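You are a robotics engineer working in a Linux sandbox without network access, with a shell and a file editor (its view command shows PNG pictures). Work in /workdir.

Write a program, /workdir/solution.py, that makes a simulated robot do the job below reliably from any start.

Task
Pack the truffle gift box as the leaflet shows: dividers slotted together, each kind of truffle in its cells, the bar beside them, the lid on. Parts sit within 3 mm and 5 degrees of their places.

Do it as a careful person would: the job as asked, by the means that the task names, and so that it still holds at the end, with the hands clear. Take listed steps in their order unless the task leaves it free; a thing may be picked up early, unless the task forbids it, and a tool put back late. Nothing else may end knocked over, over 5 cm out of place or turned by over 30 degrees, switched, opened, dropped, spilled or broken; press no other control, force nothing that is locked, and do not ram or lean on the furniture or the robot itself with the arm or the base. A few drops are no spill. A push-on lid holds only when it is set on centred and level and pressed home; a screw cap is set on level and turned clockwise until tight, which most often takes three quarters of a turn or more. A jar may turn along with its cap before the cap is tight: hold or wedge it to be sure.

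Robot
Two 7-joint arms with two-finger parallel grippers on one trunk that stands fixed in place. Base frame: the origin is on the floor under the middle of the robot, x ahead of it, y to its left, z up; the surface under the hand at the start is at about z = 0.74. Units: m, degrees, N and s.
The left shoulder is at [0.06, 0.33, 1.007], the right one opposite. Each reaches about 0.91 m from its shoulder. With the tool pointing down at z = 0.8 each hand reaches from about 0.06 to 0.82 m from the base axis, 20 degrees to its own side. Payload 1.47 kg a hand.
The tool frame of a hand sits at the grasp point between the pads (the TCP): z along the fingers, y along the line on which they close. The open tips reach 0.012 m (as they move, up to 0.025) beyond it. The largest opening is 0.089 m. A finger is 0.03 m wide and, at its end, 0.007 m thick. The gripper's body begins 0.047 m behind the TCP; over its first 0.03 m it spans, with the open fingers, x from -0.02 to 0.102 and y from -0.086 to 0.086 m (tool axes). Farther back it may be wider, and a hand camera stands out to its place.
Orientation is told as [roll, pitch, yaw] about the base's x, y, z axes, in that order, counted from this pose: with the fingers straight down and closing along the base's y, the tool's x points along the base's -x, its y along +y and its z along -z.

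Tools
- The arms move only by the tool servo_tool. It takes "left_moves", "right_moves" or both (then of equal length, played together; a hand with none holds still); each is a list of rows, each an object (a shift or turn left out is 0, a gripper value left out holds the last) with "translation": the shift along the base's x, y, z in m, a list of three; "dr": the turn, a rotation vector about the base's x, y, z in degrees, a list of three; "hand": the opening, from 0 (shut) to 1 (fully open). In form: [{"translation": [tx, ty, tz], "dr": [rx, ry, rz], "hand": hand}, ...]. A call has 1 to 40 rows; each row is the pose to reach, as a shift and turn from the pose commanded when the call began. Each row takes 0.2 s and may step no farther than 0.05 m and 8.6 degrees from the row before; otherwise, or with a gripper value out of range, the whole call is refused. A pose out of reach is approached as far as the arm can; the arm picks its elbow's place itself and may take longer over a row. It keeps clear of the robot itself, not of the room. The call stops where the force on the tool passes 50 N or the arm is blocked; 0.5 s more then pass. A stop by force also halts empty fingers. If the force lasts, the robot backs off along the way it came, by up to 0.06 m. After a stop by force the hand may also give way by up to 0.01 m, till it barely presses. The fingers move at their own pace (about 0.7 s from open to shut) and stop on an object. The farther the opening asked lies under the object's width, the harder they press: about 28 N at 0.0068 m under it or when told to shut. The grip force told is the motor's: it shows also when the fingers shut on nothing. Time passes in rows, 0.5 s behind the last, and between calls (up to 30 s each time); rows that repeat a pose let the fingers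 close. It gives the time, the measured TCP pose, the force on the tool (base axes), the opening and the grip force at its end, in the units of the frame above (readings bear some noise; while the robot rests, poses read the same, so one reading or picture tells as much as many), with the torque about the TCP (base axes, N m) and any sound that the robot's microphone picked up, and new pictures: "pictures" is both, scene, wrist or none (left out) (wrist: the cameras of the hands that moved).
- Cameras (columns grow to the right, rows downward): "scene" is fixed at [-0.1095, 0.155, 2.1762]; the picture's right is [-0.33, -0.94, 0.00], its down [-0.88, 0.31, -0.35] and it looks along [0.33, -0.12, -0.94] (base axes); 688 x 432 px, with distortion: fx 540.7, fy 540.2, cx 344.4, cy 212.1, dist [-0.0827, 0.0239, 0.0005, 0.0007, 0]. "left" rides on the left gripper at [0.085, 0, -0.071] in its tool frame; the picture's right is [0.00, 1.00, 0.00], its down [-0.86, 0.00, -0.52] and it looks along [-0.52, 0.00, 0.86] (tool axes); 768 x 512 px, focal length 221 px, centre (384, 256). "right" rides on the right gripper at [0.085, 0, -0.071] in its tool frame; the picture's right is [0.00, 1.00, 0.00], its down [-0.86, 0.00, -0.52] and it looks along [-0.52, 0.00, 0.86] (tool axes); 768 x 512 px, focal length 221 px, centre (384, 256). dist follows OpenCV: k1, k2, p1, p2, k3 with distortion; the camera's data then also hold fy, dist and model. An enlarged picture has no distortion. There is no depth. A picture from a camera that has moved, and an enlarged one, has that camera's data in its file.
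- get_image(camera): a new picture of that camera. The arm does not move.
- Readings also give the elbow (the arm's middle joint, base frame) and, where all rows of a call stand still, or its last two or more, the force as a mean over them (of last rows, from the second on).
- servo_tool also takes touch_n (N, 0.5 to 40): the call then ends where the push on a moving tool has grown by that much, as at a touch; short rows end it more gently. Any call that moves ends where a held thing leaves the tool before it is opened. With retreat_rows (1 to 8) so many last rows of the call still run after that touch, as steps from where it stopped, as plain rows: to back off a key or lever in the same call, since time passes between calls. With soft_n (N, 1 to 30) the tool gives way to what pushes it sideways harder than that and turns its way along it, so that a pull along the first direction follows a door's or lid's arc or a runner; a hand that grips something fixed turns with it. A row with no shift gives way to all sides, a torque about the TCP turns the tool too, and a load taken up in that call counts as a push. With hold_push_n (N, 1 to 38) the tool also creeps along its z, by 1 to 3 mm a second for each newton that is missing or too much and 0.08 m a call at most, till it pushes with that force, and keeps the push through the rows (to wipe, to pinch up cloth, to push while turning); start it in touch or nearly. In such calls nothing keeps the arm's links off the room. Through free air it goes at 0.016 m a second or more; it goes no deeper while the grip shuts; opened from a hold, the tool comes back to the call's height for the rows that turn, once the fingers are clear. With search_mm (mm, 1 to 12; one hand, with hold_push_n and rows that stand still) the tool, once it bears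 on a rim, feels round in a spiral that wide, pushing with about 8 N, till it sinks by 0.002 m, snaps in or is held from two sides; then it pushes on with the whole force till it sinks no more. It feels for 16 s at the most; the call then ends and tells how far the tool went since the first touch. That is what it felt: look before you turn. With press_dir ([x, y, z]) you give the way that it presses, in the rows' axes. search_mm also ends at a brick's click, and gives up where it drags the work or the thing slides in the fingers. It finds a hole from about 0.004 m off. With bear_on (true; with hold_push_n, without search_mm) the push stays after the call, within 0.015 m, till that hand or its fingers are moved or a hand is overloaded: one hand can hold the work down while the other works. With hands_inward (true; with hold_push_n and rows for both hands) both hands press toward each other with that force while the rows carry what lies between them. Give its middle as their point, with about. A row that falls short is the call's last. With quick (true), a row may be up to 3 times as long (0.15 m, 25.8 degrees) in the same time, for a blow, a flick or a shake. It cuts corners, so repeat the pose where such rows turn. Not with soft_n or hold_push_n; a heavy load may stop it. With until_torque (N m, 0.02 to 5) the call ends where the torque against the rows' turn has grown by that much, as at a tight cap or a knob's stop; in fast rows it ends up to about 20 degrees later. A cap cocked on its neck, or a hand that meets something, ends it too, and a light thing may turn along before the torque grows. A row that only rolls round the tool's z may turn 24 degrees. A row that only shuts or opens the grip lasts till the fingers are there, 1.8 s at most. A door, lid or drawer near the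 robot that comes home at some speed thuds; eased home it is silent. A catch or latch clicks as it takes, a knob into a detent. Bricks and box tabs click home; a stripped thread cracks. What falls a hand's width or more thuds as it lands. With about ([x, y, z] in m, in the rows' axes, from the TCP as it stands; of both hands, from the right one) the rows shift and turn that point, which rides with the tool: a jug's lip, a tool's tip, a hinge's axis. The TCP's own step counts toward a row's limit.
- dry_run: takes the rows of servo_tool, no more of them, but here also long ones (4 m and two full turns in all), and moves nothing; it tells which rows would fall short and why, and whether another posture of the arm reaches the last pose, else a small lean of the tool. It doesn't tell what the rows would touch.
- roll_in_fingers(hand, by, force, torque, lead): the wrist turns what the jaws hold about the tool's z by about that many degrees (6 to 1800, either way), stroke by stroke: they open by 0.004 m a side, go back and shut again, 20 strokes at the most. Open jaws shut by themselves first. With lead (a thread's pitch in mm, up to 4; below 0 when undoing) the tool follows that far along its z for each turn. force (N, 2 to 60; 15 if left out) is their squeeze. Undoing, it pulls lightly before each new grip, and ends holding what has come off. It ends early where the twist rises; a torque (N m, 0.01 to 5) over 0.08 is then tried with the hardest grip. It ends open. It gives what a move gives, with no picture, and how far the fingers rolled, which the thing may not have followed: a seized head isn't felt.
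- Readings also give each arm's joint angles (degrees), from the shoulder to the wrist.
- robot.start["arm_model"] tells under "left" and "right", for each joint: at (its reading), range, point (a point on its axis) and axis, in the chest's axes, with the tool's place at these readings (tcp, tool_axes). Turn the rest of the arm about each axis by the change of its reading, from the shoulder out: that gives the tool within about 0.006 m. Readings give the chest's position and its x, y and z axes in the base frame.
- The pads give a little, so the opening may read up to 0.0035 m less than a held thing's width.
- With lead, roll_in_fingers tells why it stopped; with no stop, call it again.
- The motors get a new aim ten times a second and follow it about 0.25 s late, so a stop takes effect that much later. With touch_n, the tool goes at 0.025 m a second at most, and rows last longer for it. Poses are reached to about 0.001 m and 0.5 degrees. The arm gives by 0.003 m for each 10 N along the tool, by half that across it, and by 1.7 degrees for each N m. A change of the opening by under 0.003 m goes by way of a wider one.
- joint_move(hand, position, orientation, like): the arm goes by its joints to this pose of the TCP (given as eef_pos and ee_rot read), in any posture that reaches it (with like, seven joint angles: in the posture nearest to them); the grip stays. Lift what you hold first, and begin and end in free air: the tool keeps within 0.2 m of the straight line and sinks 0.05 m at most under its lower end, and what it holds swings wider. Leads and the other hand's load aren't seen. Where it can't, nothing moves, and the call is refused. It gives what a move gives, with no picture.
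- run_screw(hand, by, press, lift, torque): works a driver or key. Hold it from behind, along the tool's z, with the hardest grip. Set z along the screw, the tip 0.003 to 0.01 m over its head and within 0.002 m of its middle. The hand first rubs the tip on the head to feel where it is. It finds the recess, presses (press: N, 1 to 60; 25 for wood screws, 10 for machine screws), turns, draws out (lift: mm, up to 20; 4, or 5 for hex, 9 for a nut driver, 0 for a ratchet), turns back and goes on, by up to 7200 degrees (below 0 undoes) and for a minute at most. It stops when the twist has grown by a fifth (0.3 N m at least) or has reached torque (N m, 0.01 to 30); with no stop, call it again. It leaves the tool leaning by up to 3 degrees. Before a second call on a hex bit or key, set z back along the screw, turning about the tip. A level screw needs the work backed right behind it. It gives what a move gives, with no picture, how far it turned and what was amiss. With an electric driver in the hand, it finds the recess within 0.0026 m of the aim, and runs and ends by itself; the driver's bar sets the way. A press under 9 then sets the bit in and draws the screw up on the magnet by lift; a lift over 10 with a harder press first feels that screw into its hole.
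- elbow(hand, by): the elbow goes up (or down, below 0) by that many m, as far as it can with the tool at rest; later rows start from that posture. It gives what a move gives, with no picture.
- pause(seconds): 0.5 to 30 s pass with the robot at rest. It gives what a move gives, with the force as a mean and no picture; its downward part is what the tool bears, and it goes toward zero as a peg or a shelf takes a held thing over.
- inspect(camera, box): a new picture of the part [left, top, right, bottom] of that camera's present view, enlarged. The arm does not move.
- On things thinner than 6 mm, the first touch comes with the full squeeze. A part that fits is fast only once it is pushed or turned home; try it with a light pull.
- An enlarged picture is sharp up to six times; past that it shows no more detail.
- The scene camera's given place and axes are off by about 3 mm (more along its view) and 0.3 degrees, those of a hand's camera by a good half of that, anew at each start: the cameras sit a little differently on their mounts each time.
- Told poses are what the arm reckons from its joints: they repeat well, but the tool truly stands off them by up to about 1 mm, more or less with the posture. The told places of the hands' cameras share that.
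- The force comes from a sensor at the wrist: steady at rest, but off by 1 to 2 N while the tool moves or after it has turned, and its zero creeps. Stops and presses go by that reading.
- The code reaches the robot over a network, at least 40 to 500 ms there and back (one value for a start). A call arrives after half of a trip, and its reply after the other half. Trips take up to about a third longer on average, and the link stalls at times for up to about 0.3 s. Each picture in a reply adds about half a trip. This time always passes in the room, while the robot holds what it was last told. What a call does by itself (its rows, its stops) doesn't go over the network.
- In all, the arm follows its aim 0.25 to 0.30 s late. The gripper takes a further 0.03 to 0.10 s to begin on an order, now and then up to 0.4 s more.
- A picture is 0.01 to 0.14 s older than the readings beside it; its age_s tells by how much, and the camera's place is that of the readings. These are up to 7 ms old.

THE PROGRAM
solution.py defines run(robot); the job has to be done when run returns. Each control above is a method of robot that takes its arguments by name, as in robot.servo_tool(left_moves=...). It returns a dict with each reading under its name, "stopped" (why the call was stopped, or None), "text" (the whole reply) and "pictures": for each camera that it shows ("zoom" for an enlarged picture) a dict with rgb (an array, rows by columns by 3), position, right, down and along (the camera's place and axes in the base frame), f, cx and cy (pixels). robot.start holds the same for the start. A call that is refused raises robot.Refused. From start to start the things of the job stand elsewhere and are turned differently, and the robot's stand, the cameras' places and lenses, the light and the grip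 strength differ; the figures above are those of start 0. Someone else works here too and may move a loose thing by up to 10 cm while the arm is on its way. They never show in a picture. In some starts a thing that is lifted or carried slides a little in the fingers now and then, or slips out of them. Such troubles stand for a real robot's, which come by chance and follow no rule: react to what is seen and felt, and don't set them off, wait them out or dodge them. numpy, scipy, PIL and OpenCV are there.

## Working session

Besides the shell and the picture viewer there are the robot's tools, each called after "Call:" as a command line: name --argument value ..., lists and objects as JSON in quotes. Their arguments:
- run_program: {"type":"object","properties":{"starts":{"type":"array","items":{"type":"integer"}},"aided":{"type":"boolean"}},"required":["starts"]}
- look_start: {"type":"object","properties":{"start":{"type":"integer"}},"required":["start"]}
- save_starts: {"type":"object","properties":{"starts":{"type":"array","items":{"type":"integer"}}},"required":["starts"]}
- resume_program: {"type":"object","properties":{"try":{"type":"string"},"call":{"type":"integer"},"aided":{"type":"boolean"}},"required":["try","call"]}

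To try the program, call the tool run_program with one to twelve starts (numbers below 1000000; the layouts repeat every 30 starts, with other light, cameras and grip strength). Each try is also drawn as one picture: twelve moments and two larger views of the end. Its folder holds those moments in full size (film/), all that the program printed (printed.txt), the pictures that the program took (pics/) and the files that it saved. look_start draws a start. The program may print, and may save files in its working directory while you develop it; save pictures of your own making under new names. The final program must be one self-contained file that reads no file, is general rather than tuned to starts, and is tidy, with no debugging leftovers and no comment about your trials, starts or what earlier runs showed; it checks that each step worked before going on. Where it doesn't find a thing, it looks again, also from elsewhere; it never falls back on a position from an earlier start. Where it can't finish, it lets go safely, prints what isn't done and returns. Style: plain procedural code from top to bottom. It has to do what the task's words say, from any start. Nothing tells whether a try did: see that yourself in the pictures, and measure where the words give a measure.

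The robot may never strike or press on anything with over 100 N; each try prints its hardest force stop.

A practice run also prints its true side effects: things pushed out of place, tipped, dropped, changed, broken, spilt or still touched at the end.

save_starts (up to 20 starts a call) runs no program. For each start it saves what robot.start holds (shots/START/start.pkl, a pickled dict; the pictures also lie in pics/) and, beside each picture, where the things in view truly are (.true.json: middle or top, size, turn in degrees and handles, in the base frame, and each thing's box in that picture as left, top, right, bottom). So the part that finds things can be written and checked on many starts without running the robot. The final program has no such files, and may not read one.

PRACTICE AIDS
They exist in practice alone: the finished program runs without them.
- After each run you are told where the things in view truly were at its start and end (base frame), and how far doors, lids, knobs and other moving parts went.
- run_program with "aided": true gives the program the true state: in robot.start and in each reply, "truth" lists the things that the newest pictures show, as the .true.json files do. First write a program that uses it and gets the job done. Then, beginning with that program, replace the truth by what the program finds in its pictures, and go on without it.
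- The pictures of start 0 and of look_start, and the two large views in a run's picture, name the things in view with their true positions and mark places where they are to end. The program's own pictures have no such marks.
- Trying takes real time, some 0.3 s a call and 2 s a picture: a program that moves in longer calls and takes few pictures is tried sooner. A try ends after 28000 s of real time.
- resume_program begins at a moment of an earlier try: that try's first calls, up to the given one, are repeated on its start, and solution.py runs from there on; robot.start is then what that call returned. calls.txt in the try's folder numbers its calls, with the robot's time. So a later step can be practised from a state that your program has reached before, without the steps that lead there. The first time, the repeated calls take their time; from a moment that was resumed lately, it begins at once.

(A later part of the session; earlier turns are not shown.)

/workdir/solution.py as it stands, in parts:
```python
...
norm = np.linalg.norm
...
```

View /workdir/view/a.png

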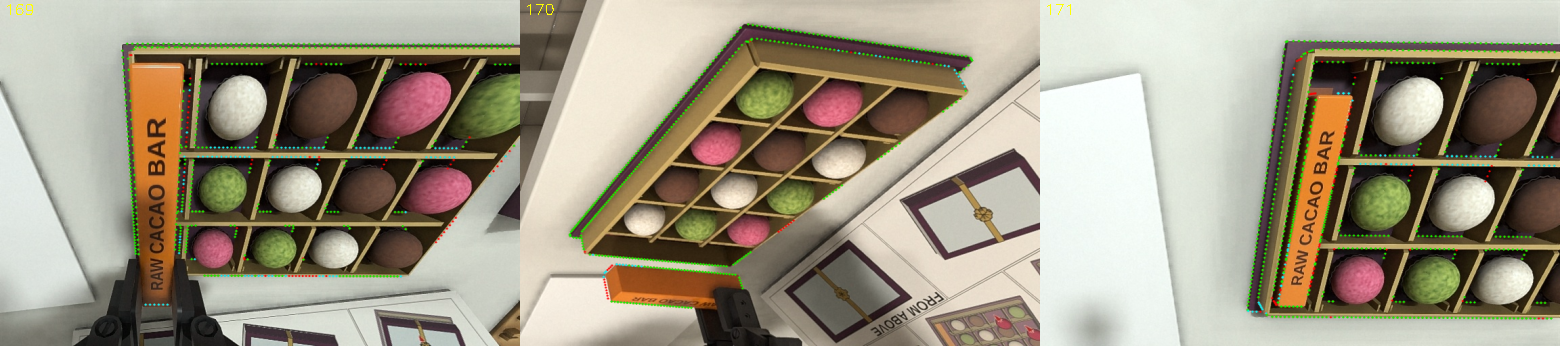

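Call:
run_program --starts '[152,155,158,161,164,167,170,173,176,179]'

```text
start 152: the program ran to its end; ended at 908 s after 648 calls; force stops 0; side effects: none; picture: runs/051_start152/film.png
truly, at the start (base frame, m): gift box middle [0.489, 0.024, 0.753], turned -84.0 degrees; short card divider middle [0.606, 0.364, 0.755], turned -86.0 degrees; short card divider middle [0.639, 0.366, 0.755], turned -86.0 degrees; short card divider middle [0.672, 0.369, 0.755], turned -86.0 degrees; short card divider middle [0.705, 0.371, 0.755], turned -86.0 degrees; long card divider middle [0.738, 0.373, 0.755], turned -86.0 degrees; long card divider middle [0.771, 0.375, 0.755], turned -86.0 degrees; cocoa truffle middle [0.376, -0.222, 0.756], turned 86.0 degrees; cocoa truffle middle [0.505, -0.189, 0.762], turned -90.0 degrees; cocoa truffle middle [0.561, -0.129, 0.756], turned -23.0 degrees; coconut truffle middle [0.441, -0.253, 0.762], turned -90.0 degrees; coconut truffle middle [0.505, -0.253, 0.762], turned -90.0 degrees; coconut truffle middle [0.569, -0.253, 0.762], turned -90.0 degrees; pistachio truffle middle [0.41, -0.329, 0.762], turned -27.0 degrees; pistachio truffle middle [0.505, -0.317, 0.762], turned -90.0 degrees; pistachio truffle middle [0.661, -0.283, 0.756], turned -59.0 degrees
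truly, at the end (base frame, m): gift box middle [0.49, 0.024, 0.753], turned -84.0 degrees; short card divider middle [0.484, 0.09, 0.755], turned -174.0 degrees; short card divider middle [0.488, 0.041, 0.755], turned -174.0 degrees; short card divider middle [0.493, -0.007, 0.755], turned -174.0 degrees; short card divider middle [0.498, -0.056, 0.755], turned -174.0 degrees; long card divider middle [0.513, 0.039, 0.755], turned -84.0 degrees; long card divider middle [0.465, 0.033, 0.755], turned -84.0 degrees; cocoa truffle middle [0.486, 0.066, 0.761], turned 102.0 degrees; cocoa truffle middle [0.53, 0.12, 0.761], turned -70.0 degrees; cocoa truffle middle [0.442, 0.013, 0.761], turned -61.0 degrees; coconut truffle middle [0.535, 0.071, 0.761], turned -72.0 degrees; coconut truffle middle [0.491, 0.017, 0.761], turned -71.0 degrees; coconut truffle middle [0.446, -0.036, 0.761], turned -57.0 degrees; pistachio truffle middle [0.496, -0.031, 0.761], turned 20.0 degrees; pistachio truffle middle [0.54, 0.022, 0.761], turned -61.0 degrees; pistachio truffle middle [0.433, 0.11, 0.761], turned 1.0 degrees
The box is packed and closed.

start 155: the program ran to its end; ended at 1253 s after 668 calls; force stops 0; side effects: none; picture: runs/051_start155/film.png
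truly, at the start (base frame, m): gift box middle [0.391, 0.03, 0.753], turned 77.0 degrees; short card divider middle [0.522, 0.312, 0.755], turned -77.0 degrees; short card divider middle [0.554, 0.319, 0.755], turned -77.0 degrees; short card divider middle [0.587, 0.327, 0.755], turned -77.0 degrees; short card divider middle [0.619, 0.334, 0.755], turned -77.0 degrees; long card divider middle [0.651, 0.34, 0.755], turned -77.0 degrees; long card divider middle [0.683, 0.348, 0.755], turned -77.0 degrees; cocoa truffle middle [0.321, -0.155, 0.756], turned 6.0 degrees; cocoa truffle middle [0.398, -0.207, 0.762], turned -87.0 degrees; cocoa truffle middle [0.462, -0.204, 0.762], turned -87.0 degrees; coconut truffle middle [0.284, -0.229, 0.756], turned 106.0 degrees; coconut truffle middle [0.402, -0.271, 0.762], turned -87.0 degrees; coconut truffle middle [0.496, -0.274, 0.762], turned 53.0 degrees; pistachio truffle middle [0.342, -0.339, 0.762], turned -87.0 degrees; pistachio truffle middle [0.442, -0.33, 0.762], turned -18.0 degrees; pistachio truffle middle [0.575, -0.237, 0.756], turned 19.0 degrees
truly, at the end (base frame, m): gift box middle [0.392, 0.027, 0.753], turned 76.0 degrees; short card divider middle [0.376, -0.038, 0.755], turned 166.0 degrees; short card divider middle [0.388, 0.01, 0.755], turned 166.0 degrees; short card divider middle [0.399, 0.058, 0.755], turned 166.0 degrees; short card divider middle [0.411, 0.105, 0.755], turned 166.0 degrees; long card divider middle [0.365, 0.021, 0.755], turned 77.0 degrees; long card divider middle [0.413, 0.009, 0.755], turned 76.0 degrees; cocoa truffle middle [0.442, 0.023, 0.761], turned -19.0 degrees; cocoa truffle middle [0.322, -0.05, 0.761], turned -89.0 degrees; cocoa truffle middle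 [0.382, -0.014, 0.761], turned -89.0 degrees; coconut truffle middle [0.334, -0.001, 0.761], turned -149.0 degrees; coconut truffle middle [0.453, 0.071, 0.761], turned -87.0 degrees; coconut truffle middle [0.393, 0.034, 0.761], turned 54.0 degrees; pistachio truffle middle [0.405, 0.082, 0.761], turned 3.0 degrees; pistachio truffle middle [0.347, 0.046, 0.761], turned 121.0 degrees; pistachio truffle middle [0.419, -0.072, 0.761], turned 20.0 degrees
The box is packed and closed.

start 158: the program ran to its end; ended at 1040 s after 678 calls; force stops 0; side effects: none; picture: runs/051_start158/film.png
truly, at the start (base frame, m): gift box middle [0.46, 0.193, 0.753], turned -81.0 degrees; short card divider middle [0.587, 0.564, 0.755], turned -101.0 degrees; short card divider middle [0.619, 0.557, 0.755], turned -101.0 degrees; short card divider middle [0.652, 0.551, 0.755], turned -101.0 degrees; short card divider middle [0.684, 0.544, 0.755], turned -101.0 degrees; long card divider middle [0.716, 0.537, 0.755], turned -101.0 degrees; long card divider middle [0.749, 0.531, 0.755], turned -101.0 degrees; cocoa truffle middle [0.363, 0.004, 0.762], turned -122.0 degrees; cocoa truffle middle [0.431, -0.03, 0.762], turned -88.0 degrees; cocoa truffle middle [0.521, -0.006, 0.762], turned -102.0 degrees; coconut truffle middle [0.344, -0.073, 0.762], turned -169.0 degrees; coconut truffle middle [0.434, -0.094, 0.762], turned -88.0 degrees; coconut truffle middle [0.557, -0.09, 0.756], turned 92.0 degrees; pistachio truffle middle [0.343, -0.132, 0.762], turned -10.0 degrees; pistachio truffle middle [0.389, -0.154, 0.762], turned 1.0 degrees; pistachio truffle middle [0.5, -0.155, 0.762], turned -88.0 degrees
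truly, at the end (base frame, m): gift box middle [0.461, 0.193, 0.753], turned -80.0 degrees; short card divider middle [0.45, 0.258, 0.755], turned 10.0 degrees; short card divider middle [0.459, 0.21, 0.755], turned -171.0 degrees; short card divider middle [0.467, 0.162, 0.755], turned -170.0 degrees; short card divider middle [0.475, 0.113, 0.755], turned -171.0 degrees; long card divider middle [0.483, 0.209, 0.755], turned -80.0 degrees; long card divider middle [0.436, 0.2, 0.755], turned -80.0 degrees; cocoa truffle middle [0.455, 0.235, 0.761], turned -94.0 degrees; cocoa truffle middle [0.494, 0.29, 0.761], turned -61.0 degrees; cocoa truffle middle [0.415, 0.178, 0.761], turned -40.0 degrees; coconut truffle middle [0.463, 0.187, 0.761], turned -139.0 degrees; coconut truffle middle [0.503, 0.243, 0.761], turned -40.0 degrees; coconut truffle middle [0.422, 0.129, 0.761], turned 138.0 degrees; pistachio truffle middle [0.398, 0.274, 0.761], turned 33.0 degrees; pistachio truffle middle [0.511, 0.194, 0.761], turned 47.0 degrees; pistachio truffle middle [0.471, 0.138, 0.761], turned -40.0 degrees
The box is packed and closed.

start 161: the program ran to its end; ended at 1042 s after 722 calls; force stops 0; side effects: none; picture: runs/051_start161/film.png
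truly, at the start (base frame, m): gift box middle [0.433, 0.165, 0.753], turned -90.0 degrees; short card divider middle [0.548, 0.503, 0.755], turned -90.0 degrees; short card divider middle [0.581, 0.503, 0.755], turned -90.0 degrees; short card divider middle [0.614, 0.502, 0.755], turned -90.0 degrees; short card divider middle [0.647, 0.502, 0.755], turned -90.0 degrees; long card divider middle [0.68, 0.501, 0.755], turned -90.0 degrees; long card divider middle [0.713, 0.501, 0.755], turned -90.0 degrees; cocoa truffle middle [0.275, -0.034, 0.756], turned -177.0 degrees; cocoa truffle middle [0.409, 0.021, 0.756], turned -16.0 degrees; cocoa truffle middle [0.469, -0.039, 0.762], turned -90.0 degrees; coconut truffle middle [0.333, -0.086, 0.762], turned 30.0 degrees; coconut truffle middle [0.395, -0.109, 0.762], turned -40.0 degrees; coconut truffle middle [0.469, -0.103, 0.762], turned -90.0 degrees; pistachio truffle middle [0.28, -0.189, 0.756], turned -142.0 degrees; pistachio truffle middle [0.411, -0.183, 0.762], turned 49.0 degrees; pistachio truffle middle [0.469, -0.167, 0.762], turned -90.0 degrees
truly, at the end (base frame, m): gift box middle [0.433, 0.165, 0.753], turned -90.0 degrees; short card divider middle [0.434, 0.232, 0.755], turned 0.0 degrees; short card divider middle [0.433, 0.183, 0.755], turned 180.0 degrees; short card divider middle [0.433, 0.134, 0.755], turned 180.0 degrees; short card divider middle [0.433, 0.085, 0.755], turned 180.0 degrees; long card divider middle [0.458, 0.177, 0.755], turned -90.0 degrees; long card divider middle [0.409, 0.177, 0.755], turned -90.0 degrees; cocoa truffle middle [0.384, 0.159, 0.761], turned -145.0 degrees; cocoa truffle middle [0.434, 0.208, 0.761], turned 16.0 degrees; cocoa truffle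 middle [0.484, 0.257, 0.761], turned -45.0 degrees; coconut truffle middle [0.384, 0.109, 0.761], turned 60.0 degrees; coconut truffle middle [0.483, 0.207, 0.761], turned -13.0 degrees; coconut truffle middle [0.434, 0.158, 0.761], turned -45.0 degrees; pistachio truffle middle [0.385, 0.256, 0.761], turned 105.0 degrees; pistachio truffle middle [0.483, 0.158, 0.761], turned 74.0 degrees; pistachio truffle middle [0.434, 0.109, 0.761], turned -60.0 degrees
The box is packed and closed.

start 164: the program ran to its end; ended at 1091 s after 679 calls; force stops 0; side effects: none; picture: runs/051_start164/film.png
truly, at the start (base frame, m): gift box middle [0.389, 0.056, 0.753], turned 98.0 degrees; short card divider middle [0.518, 0.392, 0.755], turned -83.0 degrees; short card divider middle [0.551, 0.396, 0.755], turned -83.0 degrees; short card divider middle [0.583, 0.4, 0.755], turned -83.0 degrees; short card divider middle [0.616, 0.404, 0.755], turned -83.0 degrees; long card divider middle [0.649, 0.408, 0.755], turned -83.0 degrees; long card divider middle [0.682, 0.412, 0.755], turned -83.0 degrees; cocoa truffle middle [0.286, -0.156, 0.756], turned -70.0 degrees; cocoa truffle middle [0.411, -0.13, 0.762], turned 9.0 degrees; cocoa truffle middle [0.497, -0.15, 0.762], turned 39.0 degrees; coconut truffle middle [0.298, -0.227, 0.759], turned 105.0 degrees; coconut truffle middle [0.38, -0.208, 0.762], turned 143.0 degrees; coconut truffle middle [0.448, -0.214, 0.762], turned 172.0 degrees; pistachio truffle middle [0.277, -0.307, 0.756], turned -48.0 degrees; pistachio truffle middle [0.393, -0.271, 0.762], turned -102.0 degrees; pistachio truffle middle [0.558, -0.304, 0.756], turned -67.0 degrees
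truly, at the end (base frame, m): gift box middle [0.389, 0.054, 0.753], turned 98.0 degrees; short card divider middle [0.398, -0.013, 0.755], turned -172.0 degrees; short card divider middle [0.392, 0.036, 0.755], turned -172.0 degrees; short card divider middle [0.385, 0.085, 0.755], turned -172.0 degrees; short card divider middle [0.379, 0.133, 0.755], turned -172.0 degrees; long card divider middle [0.367, 0.038, 0.755], turned 98.0 degrees; long card divider middle [0.416, 0.044, 0.755], turned 97.0 degrees; cocoa truffle middle [0.437, 0.066, 0.761], turned -37.0 degrees; cocoa truffle middle [0.394, 0.011, 0.761], turned 23.0 degrees; cocoa truffle middle [0.353, -0.044, 0.761], turned 83.0 degrees; coconut truffle middle [0.43, 0.114, 0.761], turned 142.0 degrees; coconut truffle middle [0.389, 0.059, 0.761], turned 158.0 degrees; coconut truffle middle [0.346, 0.005, 0.761], turned -174.0 degrees; pistachio truffle middle [0.449, -0.031, 0.761], turned -12.0 degrees; pistachio truffle middle [0.34, 0.054, 0.761], turned -87.0 degrees; pistachio truffle middle [0.382, 0.108, 0.761], turned -53.0 degrees
The box is packed and closed.

start 167: the program ran to its end; ended at 1115 s after 670 calls; force stops 0; side effects: none; picture: runs/051_start167/film.png
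truly, at the start (base frame, m): gift box middle [0.408, 0.022, 0.753], turned -78.0 degrees; short card divider middle [0.514, 0.331, 0.755], turned -84.0 degrees; short card divider middle [0.547, 0.335, 0.755], turned -84.0 degrees; short card divider middle [0.579, 0.338, 0.755], turned -84.0 degrees; short card divider middle [0.612, 0.342, 0.755], turned -84.0 degrees; long card divider middle [0.645, 0.345, 0.755], turned -84.0 degrees; long card divider middle [0.678, 0.348, 0.755], turned -84.0 degrees; cocoa truffle middle [0.296, -0.162, 0.76], turned -142.0 degrees; cocoa truffle middle [0.405, -0.189, 0.762], turned -90.0 degrees; cocoa truffle middle [0.517, -0.166, 0.759], turned -117.0 degrees; coconut truffle middle [0.34, -0.229, 0.762], turned 171.0 degrees; coconut truffle middle [0.405, -0.253, 0.762], turned -90.0 degrees; coconut truffle middle [0.503, -0.264, 0.762], turned -146.0 degrees; pistachio truffle middle [0.278, -0.285, 0.756], turned -57.0 degrees; pistachio truffle middle [0.405, -0.317, 0.762], turned -90.0 degrees; pistachio truffle middle [0.461, -0.35, 0.762], turned -39.0 degrees
truly, at the end (base frame, m): gift box middle [0.409, 0.021, 0.753], turned -78.0 degrees; short card divider middle [0.396, 0.087, 0.755], turned -168.0 degrees; short card divider middle [0.406, 0.039, 0.755], turned -168.0 degrees; short card divider middle [0.416, -0.009, 0.755], turned -168.0 degrees; short card divider middle [0.426, -0.057, 0.755], turned -168.0 degrees; long card divider middle [0.431, 0.039, 0.755], turned -78.0 degrees; long card divider middle [0.383, 0.029, 0.755], turned -78.0 degrees; cocoa truffle middle [0.401, 0.063, 0.761], turned -119.0 degrees; cocoa truffle middle [0.438, 0.12, 0.761], turned -64.0 degrees; cocoa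 truffle middle [0.364, 0.006, 0.761], turned -32.0 degrees; coconut truffle middle [0.449, 0.073, 0.761], turned -154.0 degrees; coconut truffle middle [0.411, 0.014, 0.761], turned -62.0 degrees; coconut truffle middle [0.373, -0.044, 0.761], turned -117.0 degrees; pistachio truffle middle [0.343, 0.101, 0.761], turned -29.0 degrees; pistachio truffle middle [0.46, 0.024, 0.761], turned -63.0 degrees; pistachio truffle middle [0.421, -0.034, 0.761], turned -5.0 degrees
The box is packed and closed.

start 170: the program ran to its end; ended at 1392 s after 735 calls; force stops 0; side effects: none; picture: runs/051_start170/film.png
truly, at the start (base frame, m): gift box middle [0.529, 0.106, 0.753], turned -90.0 degrees; short card divider middle [0.642, 0.44, 0.755], turned -105.0 degrees; short card divider middle [0.674, 0.431, 0.755], turned -105.0 degrees; short card divider middle [0.705, 0.422, 0.755], turned -105.0 degrees; short card divider middle [0.737, 0.414, 0.755], turned -105.0 degrees; long card divider middle [0.769, 0.404, 0.755], turned -105.0 degrees; long card divider middle [0.801, 0.395, 0.755], turned -105.0 degrees; cocoa truffle middle [0.378, -0.134, 0.756], turned 2.0 degrees; cocoa truffle middle [0.49, -0.138, 0.762], turned 129.0 degrees; cocoa truffle middle [0.57, -0.108, 0.762], turned 129.0 degrees; coconut truffle middle [0.371, -0.217, 0.756], turned -156.0 degrees; coconut truffle middle [0.511, -0.201, 0.762], turned -88.0 degrees; coconut truffle middle [0.569, -0.169, 0.762], turned 158.0 degrees; pistachio truffle middle [0.449, -0.267, 0.762], turned -88.0 degrees; pistachio truffle middle [0.513, -0.265, 0.762], turned -88.0 degrees; pistachio truffle middle [0.577, -0.263, 0.762], turned -88.0 degrees
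truly, at the end (base frame, m): gift box middle [0.53, 0.104, 0.753], turned -90.0 degrees; short card divider middle [0.53, 0.17, 0.755], turned 0.0 degrees; short card divider middle [0.531, 0.121, 0.755], turned -180.0 degrees; short card divider middle [0.531, 0.072, 0.755], turned 180.0 degrees; short card divider middle [0.531, 0.023, 0.755], turned -180.0 degrees; long card divider middle [0.555, 0.116, 0.755], turned -90.0 degrees; long card divider middle [0.506, 0.116, 0.755], turned -90.0 degrees; cocoa truffle middle [0.482, 0.097, 0.761], turned 33.0 degrees; cocoa truffle middle [0.58, 0.195, 0.761], turned 164.0 degrees; cocoa truffle middle [0.531, 0.146, 0.761], turned 163.0 degrees; coconut truffle middle [0.482, 0.048, 0.761], turned -127.0 degrees; coconut truffle middle [0.58, 0.146, 0.761], turned -57.0 degrees; coconut truffle middle [0.531, 0.097, 0.761], turned -170.0 degrees; pistachio truffle middle [0.482, 0.194, 0.761], turned -57.0 degrees; pistachio truffle middle [0.58, 0.097, 0.761], turned -58.0 degrees; pistachio truffle middle [0.53, 0.048, 0.761], turned -58.0 degrees
The box is packed and closed.

start 173: the program ran to its end; ended at 1026 s after 668 calls; force stops 0; side effects: none; picture: runs/051_start173/film.png
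truly, at the start (base frame, m): gift box middle [0.398, 0.123, 0.753], turned -87.0 degrees; short card divider middle [0.495, 0.47, 0.755], turned -88.0 degrees; short card divider middle [0.528, 0.472, 0.755], turned -88.0 degrees; short card divider middle [0.561, 0.473, 0.755], turned -88.0 degrees; short card divider middle [0.594, 0.474, 0.755], turned -88.0 degrees; long card divider middle [0.627, 0.475, 0.755], turned -88.0 degrees; long card divider middle [0.66, 0.477, 0.755], turned -88.0 degrees; cocoa truffle middle [0.35, -0.078, 0.762], turned -91.0 degrees; cocoa truffle middle [0.414, -0.063, 0.762], turned 113.0 degrees; cocoa truffle middle [0.496, -0.068, 0.762], turned 65.0 degrees; coconut truffle middle [0.278, -0.078, 0.756], turned 106.0 degrees; coconut truffle middle [0.412, -0.143, 0.762], turned -91.0 degrees; coconut truffle middle [0.535, -0.164, 0.756], turned 123.0 degrees; pistachio truffle middle [0.355, -0.244, 0.762], turned -90.0 degrees; pistachio truffle middle [0.411, -0.207, 0.762], turned -91.0 degrees; pistachio truffle middle [0.49, -0.237, 0.762], turned -18.0 degrees
truly, at the end (base frame, m): gift box middle [0.399, 0.123, 0.753], turned -86.0 degrees; short card divider middle [0.394, 0.189, 0.755], turned -176.0 degrees; short card divider middle [0.397, 0.141, 0.755], turned -176.0 degrees; short card divider middle [0.4, 0.092, 0.755], turned -176.0 degrees; short card divider middle [0.404, 0.043, 0.755], turned -176.0 degrees; long card divider middle [0.422, 0.136, 0.755], turned -86.0 degrees; long card divider middle [0.373, 0.133, 0.755], turned -86.0 degrees; cocoa truffle middle [0.35, 0.113, 0.761], turned -71.0 degrees; cocoa truffle middle [0.442, 0.216, 0.761], turned 130.0 degrees; cocoa truffle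 middle [0.396, 0.166, 0.761], turned 109.0 degrees; coconut truffle middle [0.354, 0.065, 0.761], turned 139.0 degrees; coconut truffle middle [0.445, 0.168, 0.761], turned -63.0 degrees; coconut truffle middle [0.399, 0.116, 0.761], turned -171.0 degrees; pistachio truffle middle [0.402, 0.068, 0.761], turned -61.0 degrees; pistachio truffle middle [0.448, 0.12, 0.761], turned -63.0 degrees; pistachio truffle middle [0.344, 0.211, 0.761], turned 15.0 degrees
The box is packed and closed.

start 176: the program ran to its end; ended at 1039 s after 652 calls; force stops 0; side effects: none; picture: runs/051_start176/film.png
truly, at the start (base frame, m): gift box middle [0.476, 0.082, 0.753], turned -86.0 degrees; short card divider middle [0.567, 0.448, 0.755], turned -107.0 degrees; short card divider middle [0.599, 0.438, 0.755], turned -107.0 degrees; short card divider middle [0.63, 0.428, 0.755], turned -107.0 degrees; short card divider middle [0.662, 0.419, 0.755], turned -107.0 degrees; long card divider middle [0.693, 0.408, 0.755], turned -107.0 degrees; long card divider middle [0.725, 0.398, 0.755], turned -107.0 degrees; cocoa truffle middle [0.41, -0.127, 0.762], turned -93.0 degrees; cocoa truffle middle [0.469, -0.122, 0.762], turned 57.0 degrees; cocoa truffle middle [0.536, -0.114, 0.762], turned 10.0 degrees; coconut truffle middle [0.328, -0.175, 0.756], turned -83.0 degrees; coconut truffle middle [0.466, -0.209, 0.762], turned 89.0 degrees; coconut truffle middle [0.535, -0.197, 0.762], turned -93.0 degrees; pistachio truffle middle [0.324, -0.232, 0.756], turned -135.0 degrees; pistachio truffle middle [0.457, -0.264, 0.762], turned 164.0 degrees; pistachio truffle middle [0.548, -0.257, 0.762], turned -89.0 degrees
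truly, at the end (base frame, m): gift box middle [0.477, 0.081, 0.753], turned -86.0 degrees; short card divider middle [0.473, 0.148, 0.755], turned -176.0 degrees; short card divider middle [0.477, 0.099, 0.755], turned -176.0 degrees; short card divider middle [0.48, 0.05, 0.755], turned -176.0 degrees; short card divider middle [0.484, 0.001, 0.755], turned -176.0 degrees; long card divider middle [0.501, 0.095, 0.755], turned -86.0 degrees; long card divider middle [0.453, 0.092, 0.755], turned -86.0 degrees; cocoa truffle middle [0.474, 0.123, 0.761], turned -76.0 degrees; cocoa truffle middle [0.52, 0.176, 0.761], turned 74.0 degrees; cocoa truffle middle [0.429, 0.072, 0.761], turned 23.0 degrees; coconut truffle middle [0.433, 0.022, 0.761], turned -72.0 degrees; coconut truffle middle [0.523, 0.127, 0.761], turned 107.0 degrees; coconut truffle middle [0.478, 0.075, 0.761], turned -75.0 degrees; pistachio truffle middle [0.423, 0.169, 0.761], turned -40.0 degrees; pistachio truffle middle [0.527, 0.078, 0.761], turned 177.0 degrees; pistachio truffle middle [0.482, 0.026, 0.761], turned -71.0 degrees
The box is packed and closed.

start 179: the program ran to its end; ended at 1319 s after 769 calls; force stops 0; side effects: none; picture: runs/051_start179/film.png
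truly, at the start (base frame, m): gift box middle [0.443, 0.083, 0.753], turned -109.0 degrees; short card divider middle [0.593, 0.391, 0.755], turned -83.0 degrees; short card divider middle [0.626, 0.395, 0.755], turned -83.0 degrees; short card divider middle [0.659, 0.399, 0.755], turned -83.0 degrees; short card divider middle [0.691, 0.403, 0.755], turned -83.0 degrees; long card divider middle [0.724, 0.406, 0.755], turned -83.0 degrees; long card divider middle [0.757, 0.41, 0.755], turned -83.0 degrees; cocoa truffle middle [0.348, -0.109, 0.762], turned -99.0 degrees; cocoa truffle middle [0.449, -0.078, 0.756], turned -53.0 degrees; cocoa truffle middle [0.508, -0.119, 0.762], turned -63.0 degrees; coconut truffle middle [0.328, -0.197, 0.759], turned -114.0 degrees; coconut truffle middle [0.44, -0.2, 0.762], turned -91.0 degrees; coconut truffle middle [0.504, -0.201, 0.762], turned -91.0 degrees; pistachio truffle middle [0.389, -0.23, 0.762], turned -166.0 degrees; pistachio truffle middle [0.439, -0.264, 0.762], turned -91.0 degrees; pistachio truffle middle [0.6, -0.262, 0.756], turned 122.0 degrees
truly, at the end (base frame, m): gift box middle [0.444, 0.082, 0.753], turned -109.0 degrees; short card divider middle [0.466, 0.145, 0.755], turned -19.0 degrees; short card divider middle [0.45, 0.099, 0.755], turned 161.0 degrees; short card divider middle [0.434, 0.053, 0.755], turned 161.0 degrees; short card divider middle [0.418, 0.006, 0.755], turned 161.0 degrees; long card divider middle [0.472, 0.086, 0.755], turned -109.0 degrees; long card divider middle [0.425, 0.102, 0.755], turned -109.0 degrees; cocoa truffle middle [0.396, 0.092, 0.761], turned -97.0 degrees; cocoa truffle middle [0.457, 0.123, 0.761], turned -100.0 degrees; cocoa truffle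 middle [0.52, 0.153, 0.761], turned -64.0 degrees; coconut truffle middle [0.442, 0.077, 0.761], turned -120.0 degrees; coconut truffle middle [0.504, 0.106, 0.761], turned -94.0 degrees; coconut truffle middle [0.379, 0.045, 0.761], turned 28.0 degrees; pistachio truffle middle [0.426, 0.03, 0.761], turned -154.0 degrees; pistachio truffle middle [0.489, 0.06, 0.761], turned -76.0 degrees; pistachio truffle middle [0.427, 0.185, 0.761], turned -62.0 degrees
The box is packed and closed.
```

```bash
cd /workdir && cp solution.py final_v31.py && cat > tools/endcheck.py <<'E'
# usage: endcheck.py FILE ; lines: start bx by byaw | 4 shorts x y yaw | 2 longs | 9 truffles x y (cocoa, coconut, pistachio)
import sys, numpy as np
COL=[-91,-42,7,56]; ROW=[49,0,-49]; PAT=[[0,1,2,3],[3,0,1,2],[2,3,0,1]]
for line in open(sys.argv[1]):
    a=[[float(v) for v in p.split()] for p in line.split('|')]
    s,bx,by,yaw=a[0]; D=np.array(a[1]).reshape(6,3); T=np.array(a[2]).reshape(9,2)
    want=np.array([(x,0) for x in (-66.5,-17.5,31.5,80.5)])
    def loc(P,y):
        c,n=np.cos(np.radians(y)),np.sin(np.radians(y)); return (P-[bx,by])@np.array([[c,-n],[n,c]])
    def errs(y):
        d=loc(D[:,:2],y); e=[np.linalg.norm(want-p,axis=1).min() for p in d[:4]]+[min(np.hypot(p[0]+12.5,abs(p[1])-24.5),99) for p in d[4:]]
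        t=[min(np.hypot(p[0]-COL[c],p[1]-ROW[r]) for r in range(3) for c in range(4) if PAT[r][c]==i//3) for i,p in enumerate(loc(T,y))]
        return np.array(e),np.array(t)
    y=min(yaw+np.linspace(-.5,.5,11),key=lambda y:(errs(y)[0]**2).sum())
    e,t=errs(y); ang=abs((D[:,2]-yaw+45)%90-45).max()
    print(int(s),'dividers max %.1f mm %.0f deg; truffles max %.1f mean %.1f'%(e.max(),ang,t.max(),t.mean()))
E
cat > /tmp/e051.txt <<'E'
152 490 24 -84|484 90 -174 488 41 -174 493 -7 -174 498 -56 -174 513 39 -84 465 33 -84|486 66 530 120 442 13 535 71 491 17 446 -36 496 -31 540 22 433 110
155 392 27 76|376 -38 166 388 10 166 399 58 166 411 105 166 365 21 77 413 9 76|442 23 322 -50 382 -14 334 -1 453 71 393 34 405 82 347 46 419 -72
158 461 193 -80|450 258 10 459 210 -171 467 162 -170 475 113 -171 483 209 -80 436 200 -80|455 235 494 290 415 178 463 187 503 243 422 129 398 274 511 194 471 138
161 433 165 -90|434 232 0 433 183 180 433 134 180 433 85 180 458 177 -90 409 177 -90|384 159 434 208 484 257 384 109 483 207 434 158 385 256 483 158 434 109
164 389 54 98|398 -13 -172 392 36 -172 385 85 -172 379 133 -172 367 38 98 416 44 97|437 66 394 11 353 -44 430 114 389 59 346 5 449 -31 340 54 382 108
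167 409 21 -78|396 87 -168 406 39 -168 416 -9 -168 426 -57 -168 431 39 -78 383 29 -78|401 63 438 120 364 6 449 73 411 14 373 -44 343 101 460 24 421 -34
170 530 104 -90|530 170 0 531 121 -180 531 72 180 531 23 -180 555 116 -90 506 116 -90|482 97 580 195 531 146 482 48 580 146 531 97 482 194 580 97 530 48
173 399 123 -86|394 189 -176 397 141 -176 400 92 -176 404 43 -176 422 136 -86 373 133 -86|350 113 442 216 396 166 354 65 445 168 399 116 402 68 448 120 344 211
176 477 81 -86|473 148 -176 477 99 -176 480 50 -176 484 1 -176 501 95 -86 453 92 -86|474 123 520 176 429 72 433 22 523 127 478 75 423 169 527 78 482 26
179 444 82 -109|466 145 -19 450 99 161 434 53 161 418 6 161 472 86 -109 425 102 -109|396 92 457 123 520 153 442 77 504 106 379 45 426 30 489 60 427 185
E
python3 tools/endcheck.py /tmp/e051.txt; python3 tools/leaf.py 051; cat runs/051_*/printed.txt | sort | uniq -c; python3 - <<'E'
import cv2,glob,numpy as np
ims=[]
for r in sorted(glob.glob('/workdir/runs/051_*')):
    im=cv2.imread(r+'/film.png')[600:1000,:640]
    cv2.putText(im,r[-3:],(5,25),0,0.9,(0,0,255),2); ims.append(im)
print(sorted(glob.glob('/workdir/runs/051_start152/*')), len(glob.glob('/workdir/runs/051_start152/pics/*')))
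E
```

```text
152 dividers max 1.2 mm 0 deg; truffles max 1.0 mean 0.6
155 dividers max 0.6 mm 1 deg; truffles max 1.4 mean 0.9
158 dividers max 1.7 mm 1 deg; truffles max 1.4 mean 0.9
161 dividers max 0.8 mm 0 deg; truffles max 2.0 mean 1.0
164 dividers max 1.3 mm 1 deg; truffles max 2.1 mean 1.4
167 dividers max 1.1 mm 0 deg; truffles max 2.4 mean 1.0
170 dividers max 1.2 mm 0 deg; truffles max 1.7 mean 1.1
173 dividers max 1.3 mm 0 deg; truffles max 1.1 mean 0.8
176 dividers max 1.4 mm 0 deg; truffles max 1.7 mean 1.0
179 dividers max 0.8 mm 0 deg; truffles max 1.6 mean 1.0
051_start152 still 1008 []
051_start155 still 636 []
051_start158 still 1108 []
051_start161 still 1186 []
051_start164 still 990 []
051_start167 still 1031 []
051_start170 still 739 [(15, [287.0, 120.0], [27.1, -13.6]), (6, [48.0, 322.0], [31.8, -19.7])]
051_start173 still 1063 []
051_start176 still 756 []
051_start179 still 1052 []
     10 The box is packed and closed.
['/workdir/runs/051_start152/calls.txt', '/workdir/runs/051_start152/film', '/workdir/runs/051_start152/film.png', '/workdir/runs/051_start152/pics', '/workdir/runs/051_start152/printed.txt', '/workdir/runs/051_start152/solution.py'] 328
```

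```bash
cd /workdir && ls runs/051_start152/pics | tail -24; ls runs/051_start152/film
```

```text
654_zoom.json
654_zoom.png
655_zoom.json
655_zoom.png
662_zoom.json
662_zoom.png
665_zoom.json
665_zoom.png
670_zoom.json
670_zoom.png
673_zoom.json
673_zoom.png
676_zoom.json
676_zoom.png
684_zoom.json
684_zoom.png
687_zoom.json
687_zoom.png
688_zoom.json
688_zoom.png
694_zoom.json
694_zoom.png
695_zoom.json
695_zoom.png
00_0s.png
01_51s.png
02_79s.png
03_119s.png
04_155s.png
05_224s.png
06_282s.png
07_393s.png
08_487s.png
09_669s.png
10_783s.png
11_908s.png
```

```bash
cd /workdir && cat > tools/ends.py <<'E'
import cv2,glob,sys,numpy as np
rows=[]
R=sorted(glob.glob('/workdir/runs/%s_*'%sys.argv[1]))
for r in R:
    P=sorted(glob.glob(r+'/pics/*_zoom.png'),key=lambda p:int(p.split('/')[-1].split('_')[0]))
    def purple_free(p):
        im=cv2.imread(p).astype(int); b,g,rr=im[...,0],im[...,1],im[...,2]
        return ((rr>1.5*g)&(g>1.4*b)&(rr>120)).mean()
    bar=max(P[-11:-7],key=purple_free) if len(sys.argv)<3 else P[-8]
    ims=[cv2.resize(cv2.imread(p),(390,260),interpolation=cv2.INTER_AREA) for p in (P[-8],P[-1])]
    cv2.putText(ims[0],r.split('start')[1],(5,25),0,0.9,(0,0,255),2); rows.append(np.hstack(ims))
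rows+=[rows[0]*0]*(len(rows)%2)
cv2.imwrite('/workdir/view/a.png',np.vstack([np.hstack(rows[i:i+2]) for i in range(0,len(rows),2)]))
E
python3 tools/ends.py 051
```

```text
(no output)
```

View /workdir/view/a.png

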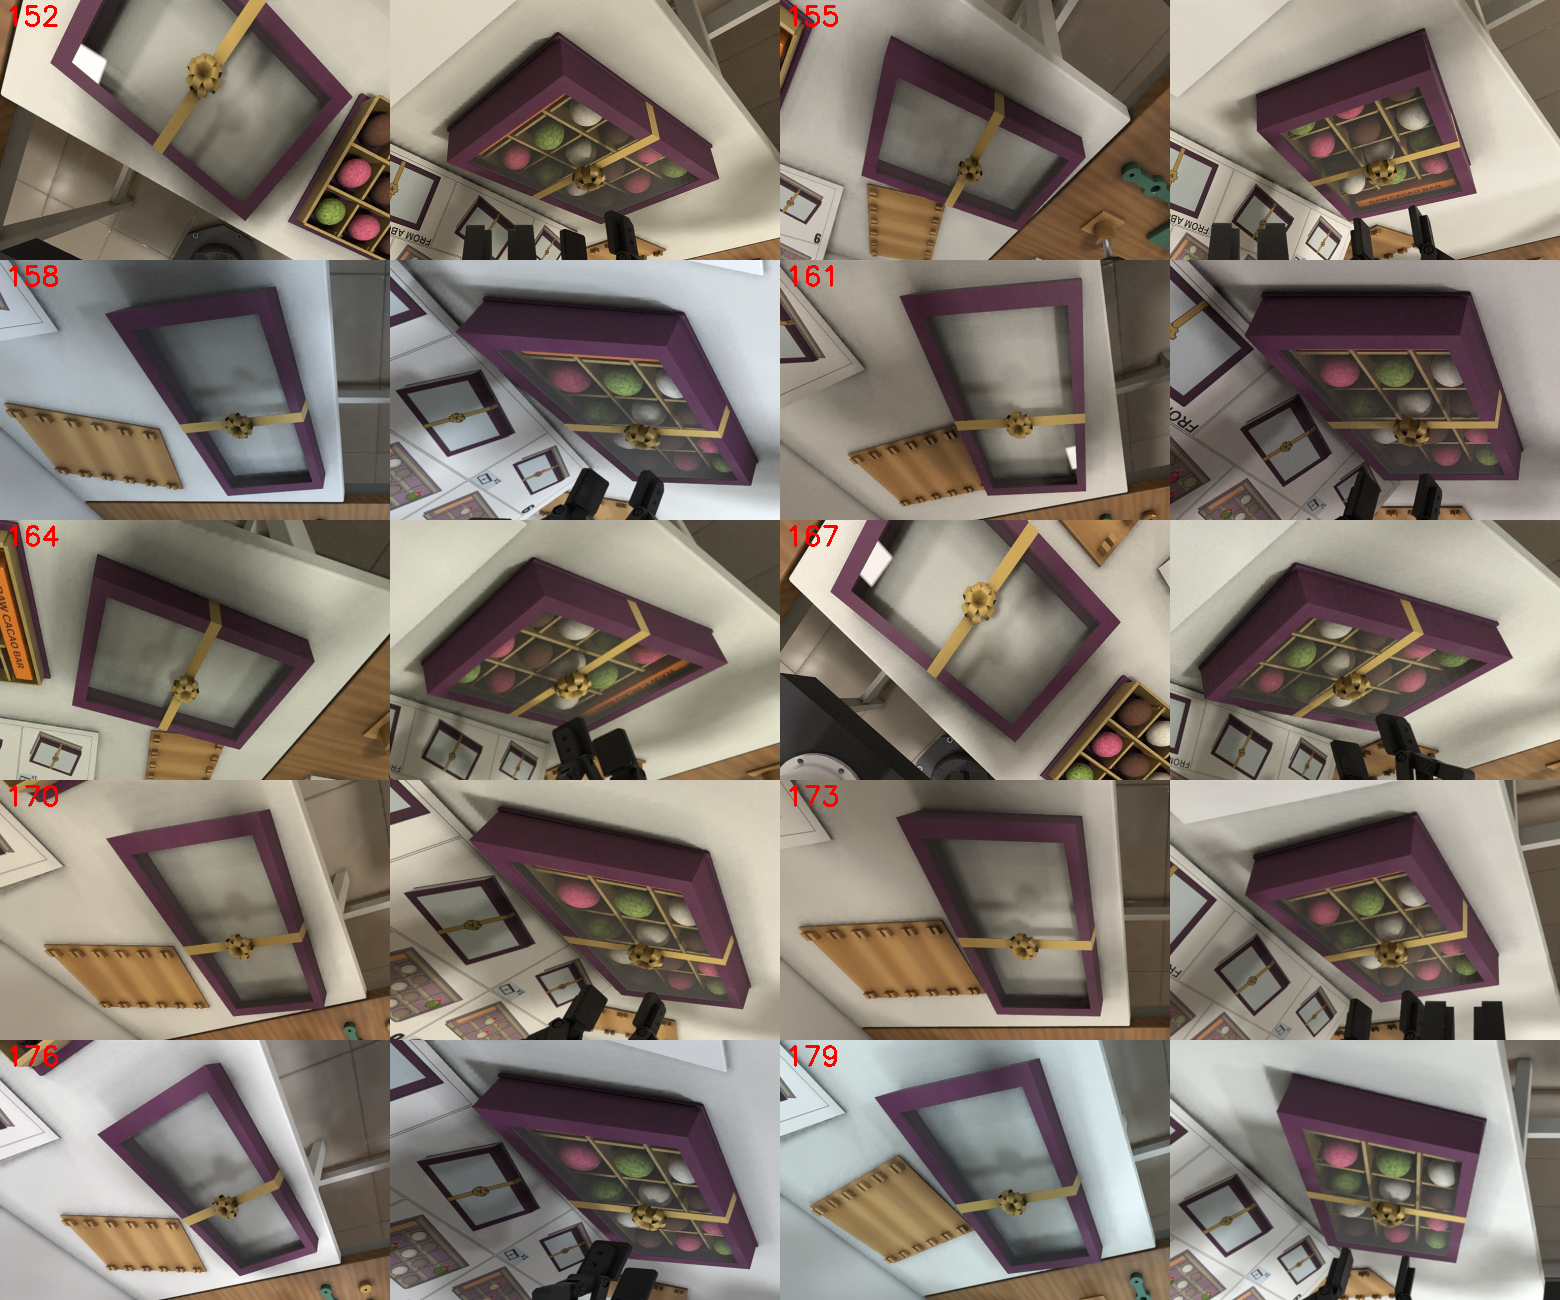

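View /workdir/runs/051_start170/film.png

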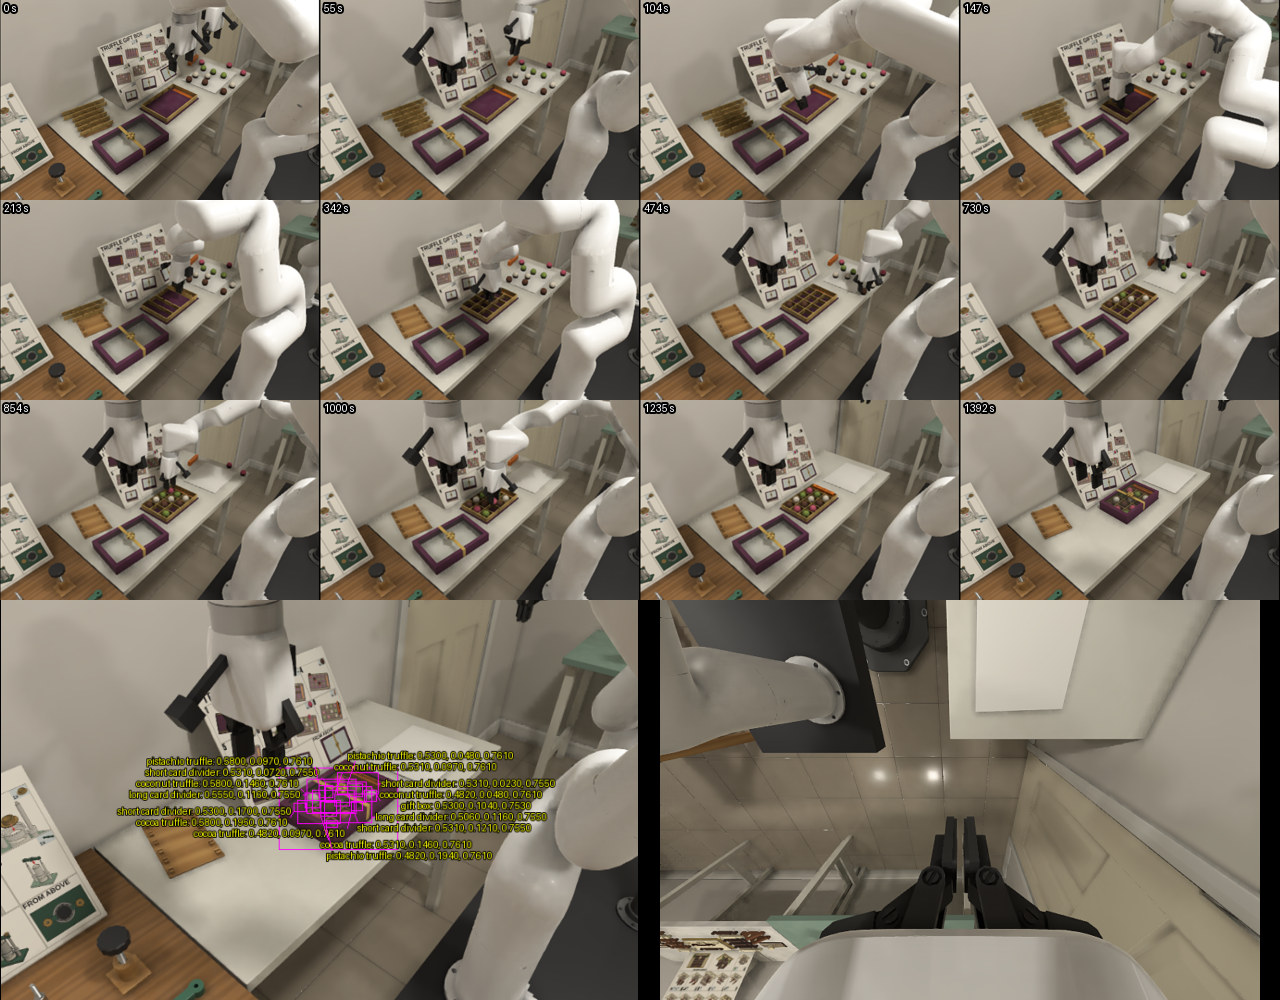

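```bash
cd /workdir && cat tools/leaf.py; python3 - <<'E'
import cv2,glob,numpy as np
F=sorted(glob.glob('/workdir/runs/051_start170/film/*.png'))
ims=[cv2.resize(cv2.imread(F[i])[20:300,160:480],None,fx=1.6,fy=1.6) for i in (0,1,3,6,10,11)]
cv2.imwrite('/workdir/view/a.png',np.vstack([np.hstack(ims[:3]),np.hstack(ims[3:])]))
E
```

```text
"""How far the leaflet moved between the first and last frame of the film (pixels)."""
import sys, glob, cv2, numpy as np
sift = cv2.SIFT_create(contrastThreshold=0.02)
for r in sorted(sum((glob.glob(f'runs/{a}*') for a in sys.argv[1:]), [])):
    fs = sorted(glob.glob(r + '/film/*.png'))
    a, b = [cv2.resize(cv2.imread(f), None, fx=2, fy=2, interpolation=cv2.INTER_CUBIC) for f in (fs[0], fs[-1])]
    (ka, da), (kb, db) = sift.detectAndCompute(a, None), sift.detectAndCompute(b, None)
    m = [x for x, y in cv2.BFMatcher().knnMatch(da, db, k=2) if x.distance < 0.7 * y.distance]
    p = np.array([ka[x.queryIdx].pt for x in m]) / 2; d = np.array([kb[x.trainIdx].pt for x in m]) / 2 - p
    n = np.linalg.norm(d, axis=1)
    mv = (n > 0.8) & (n < 90)
    groups = []
    P, D = p[mv], d[mv]
    while len(P):
        near = (np.linalg.norm(D[:, None] - D, axis=2) < 1 + 0.2 * np.linalg.norm(D, axis=1)) & (np.linalg.norm(P[:, None] - P, axis=2) < 80)
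        i = near.sum(1).argmax()
        if near[i].sum() < 6: break
        groups.append((int(near[i].sum()), P[near[i]].mean(0).round().tolist(), D[near[i]].mean(0).round(1).tolist()))
        P, D = P[~near[i]], D[~near[i]]
    print(r[5:], 'still', (n <= 0.8).sum(), groups)
```

View /workdir/view/a.png

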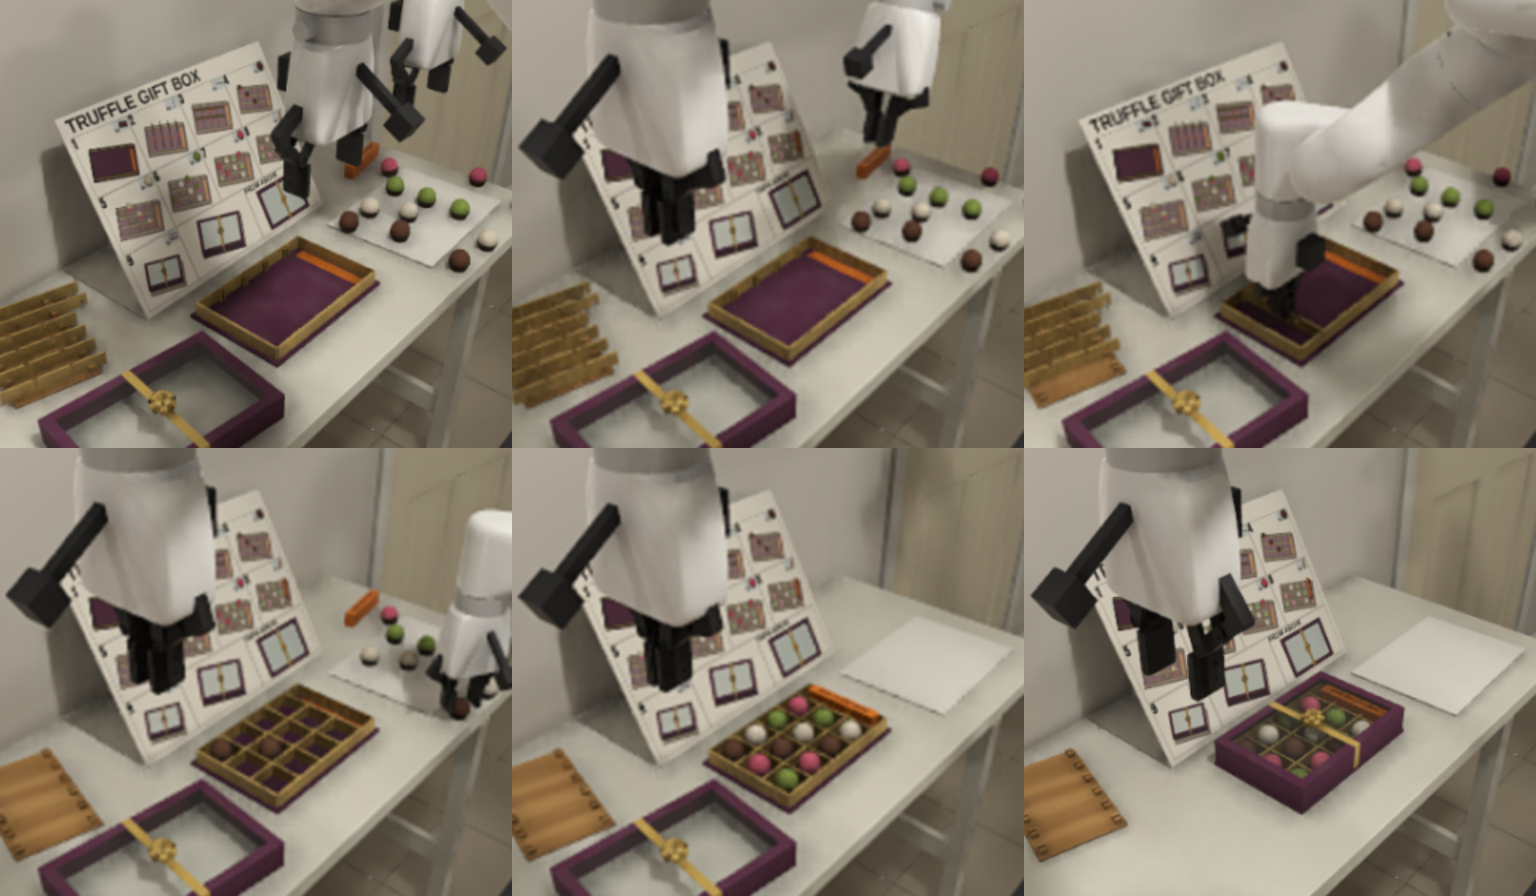

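```bash
cd /workdir && cat > tools/ends.py <<'E'
import cv2,glob,sys,numpy as np
ims=[]
for r in sorted(glob.glob('/workdir/runs/%s_*'%sys.argv[1])):
    P=sorted(glob.glob(r+'/pics/*_zoom.png'),key=lambda p:int(p.split('/')[-1].split('_')[0]))
    def orange(p):
        im=cv2.imread(p).astype(int); b,g,rr=im[...,0],im[...,1],im[...,2]
        return ((rr>1.5*g)&(g>1.4*b)&(rr>120)).mean()
    for p in (max(P[-12:-8],key=orange),P[-3]):
        im=cv2.resize(cv2.imread(p),(390,260),interpolation=cv2.INTER_AREA)
        cv2.putText(im,r.split('start')[1],(5,25),0,0.9,(0,0,255),2); ims.append(im)
ims+=[ims[0]*0]*(-len(ims)%4)
cv2.imwrite('/workdir/view/a.png',np.vstack([np.hstack(ims[i:i+4]) for i in range(0,len(ims),4)]))
E
python3 tools/ends.py 051; head -5 runs/051_start152/calls.txt; grep -c . runs/051_start179/calls.txt
```

```text
1 1.4 s servo_tool
2 3.1 s servo_tool
3 8.0 s joint_move
4 10.6 s joint_move
5 10.7 s dry_run
769
```

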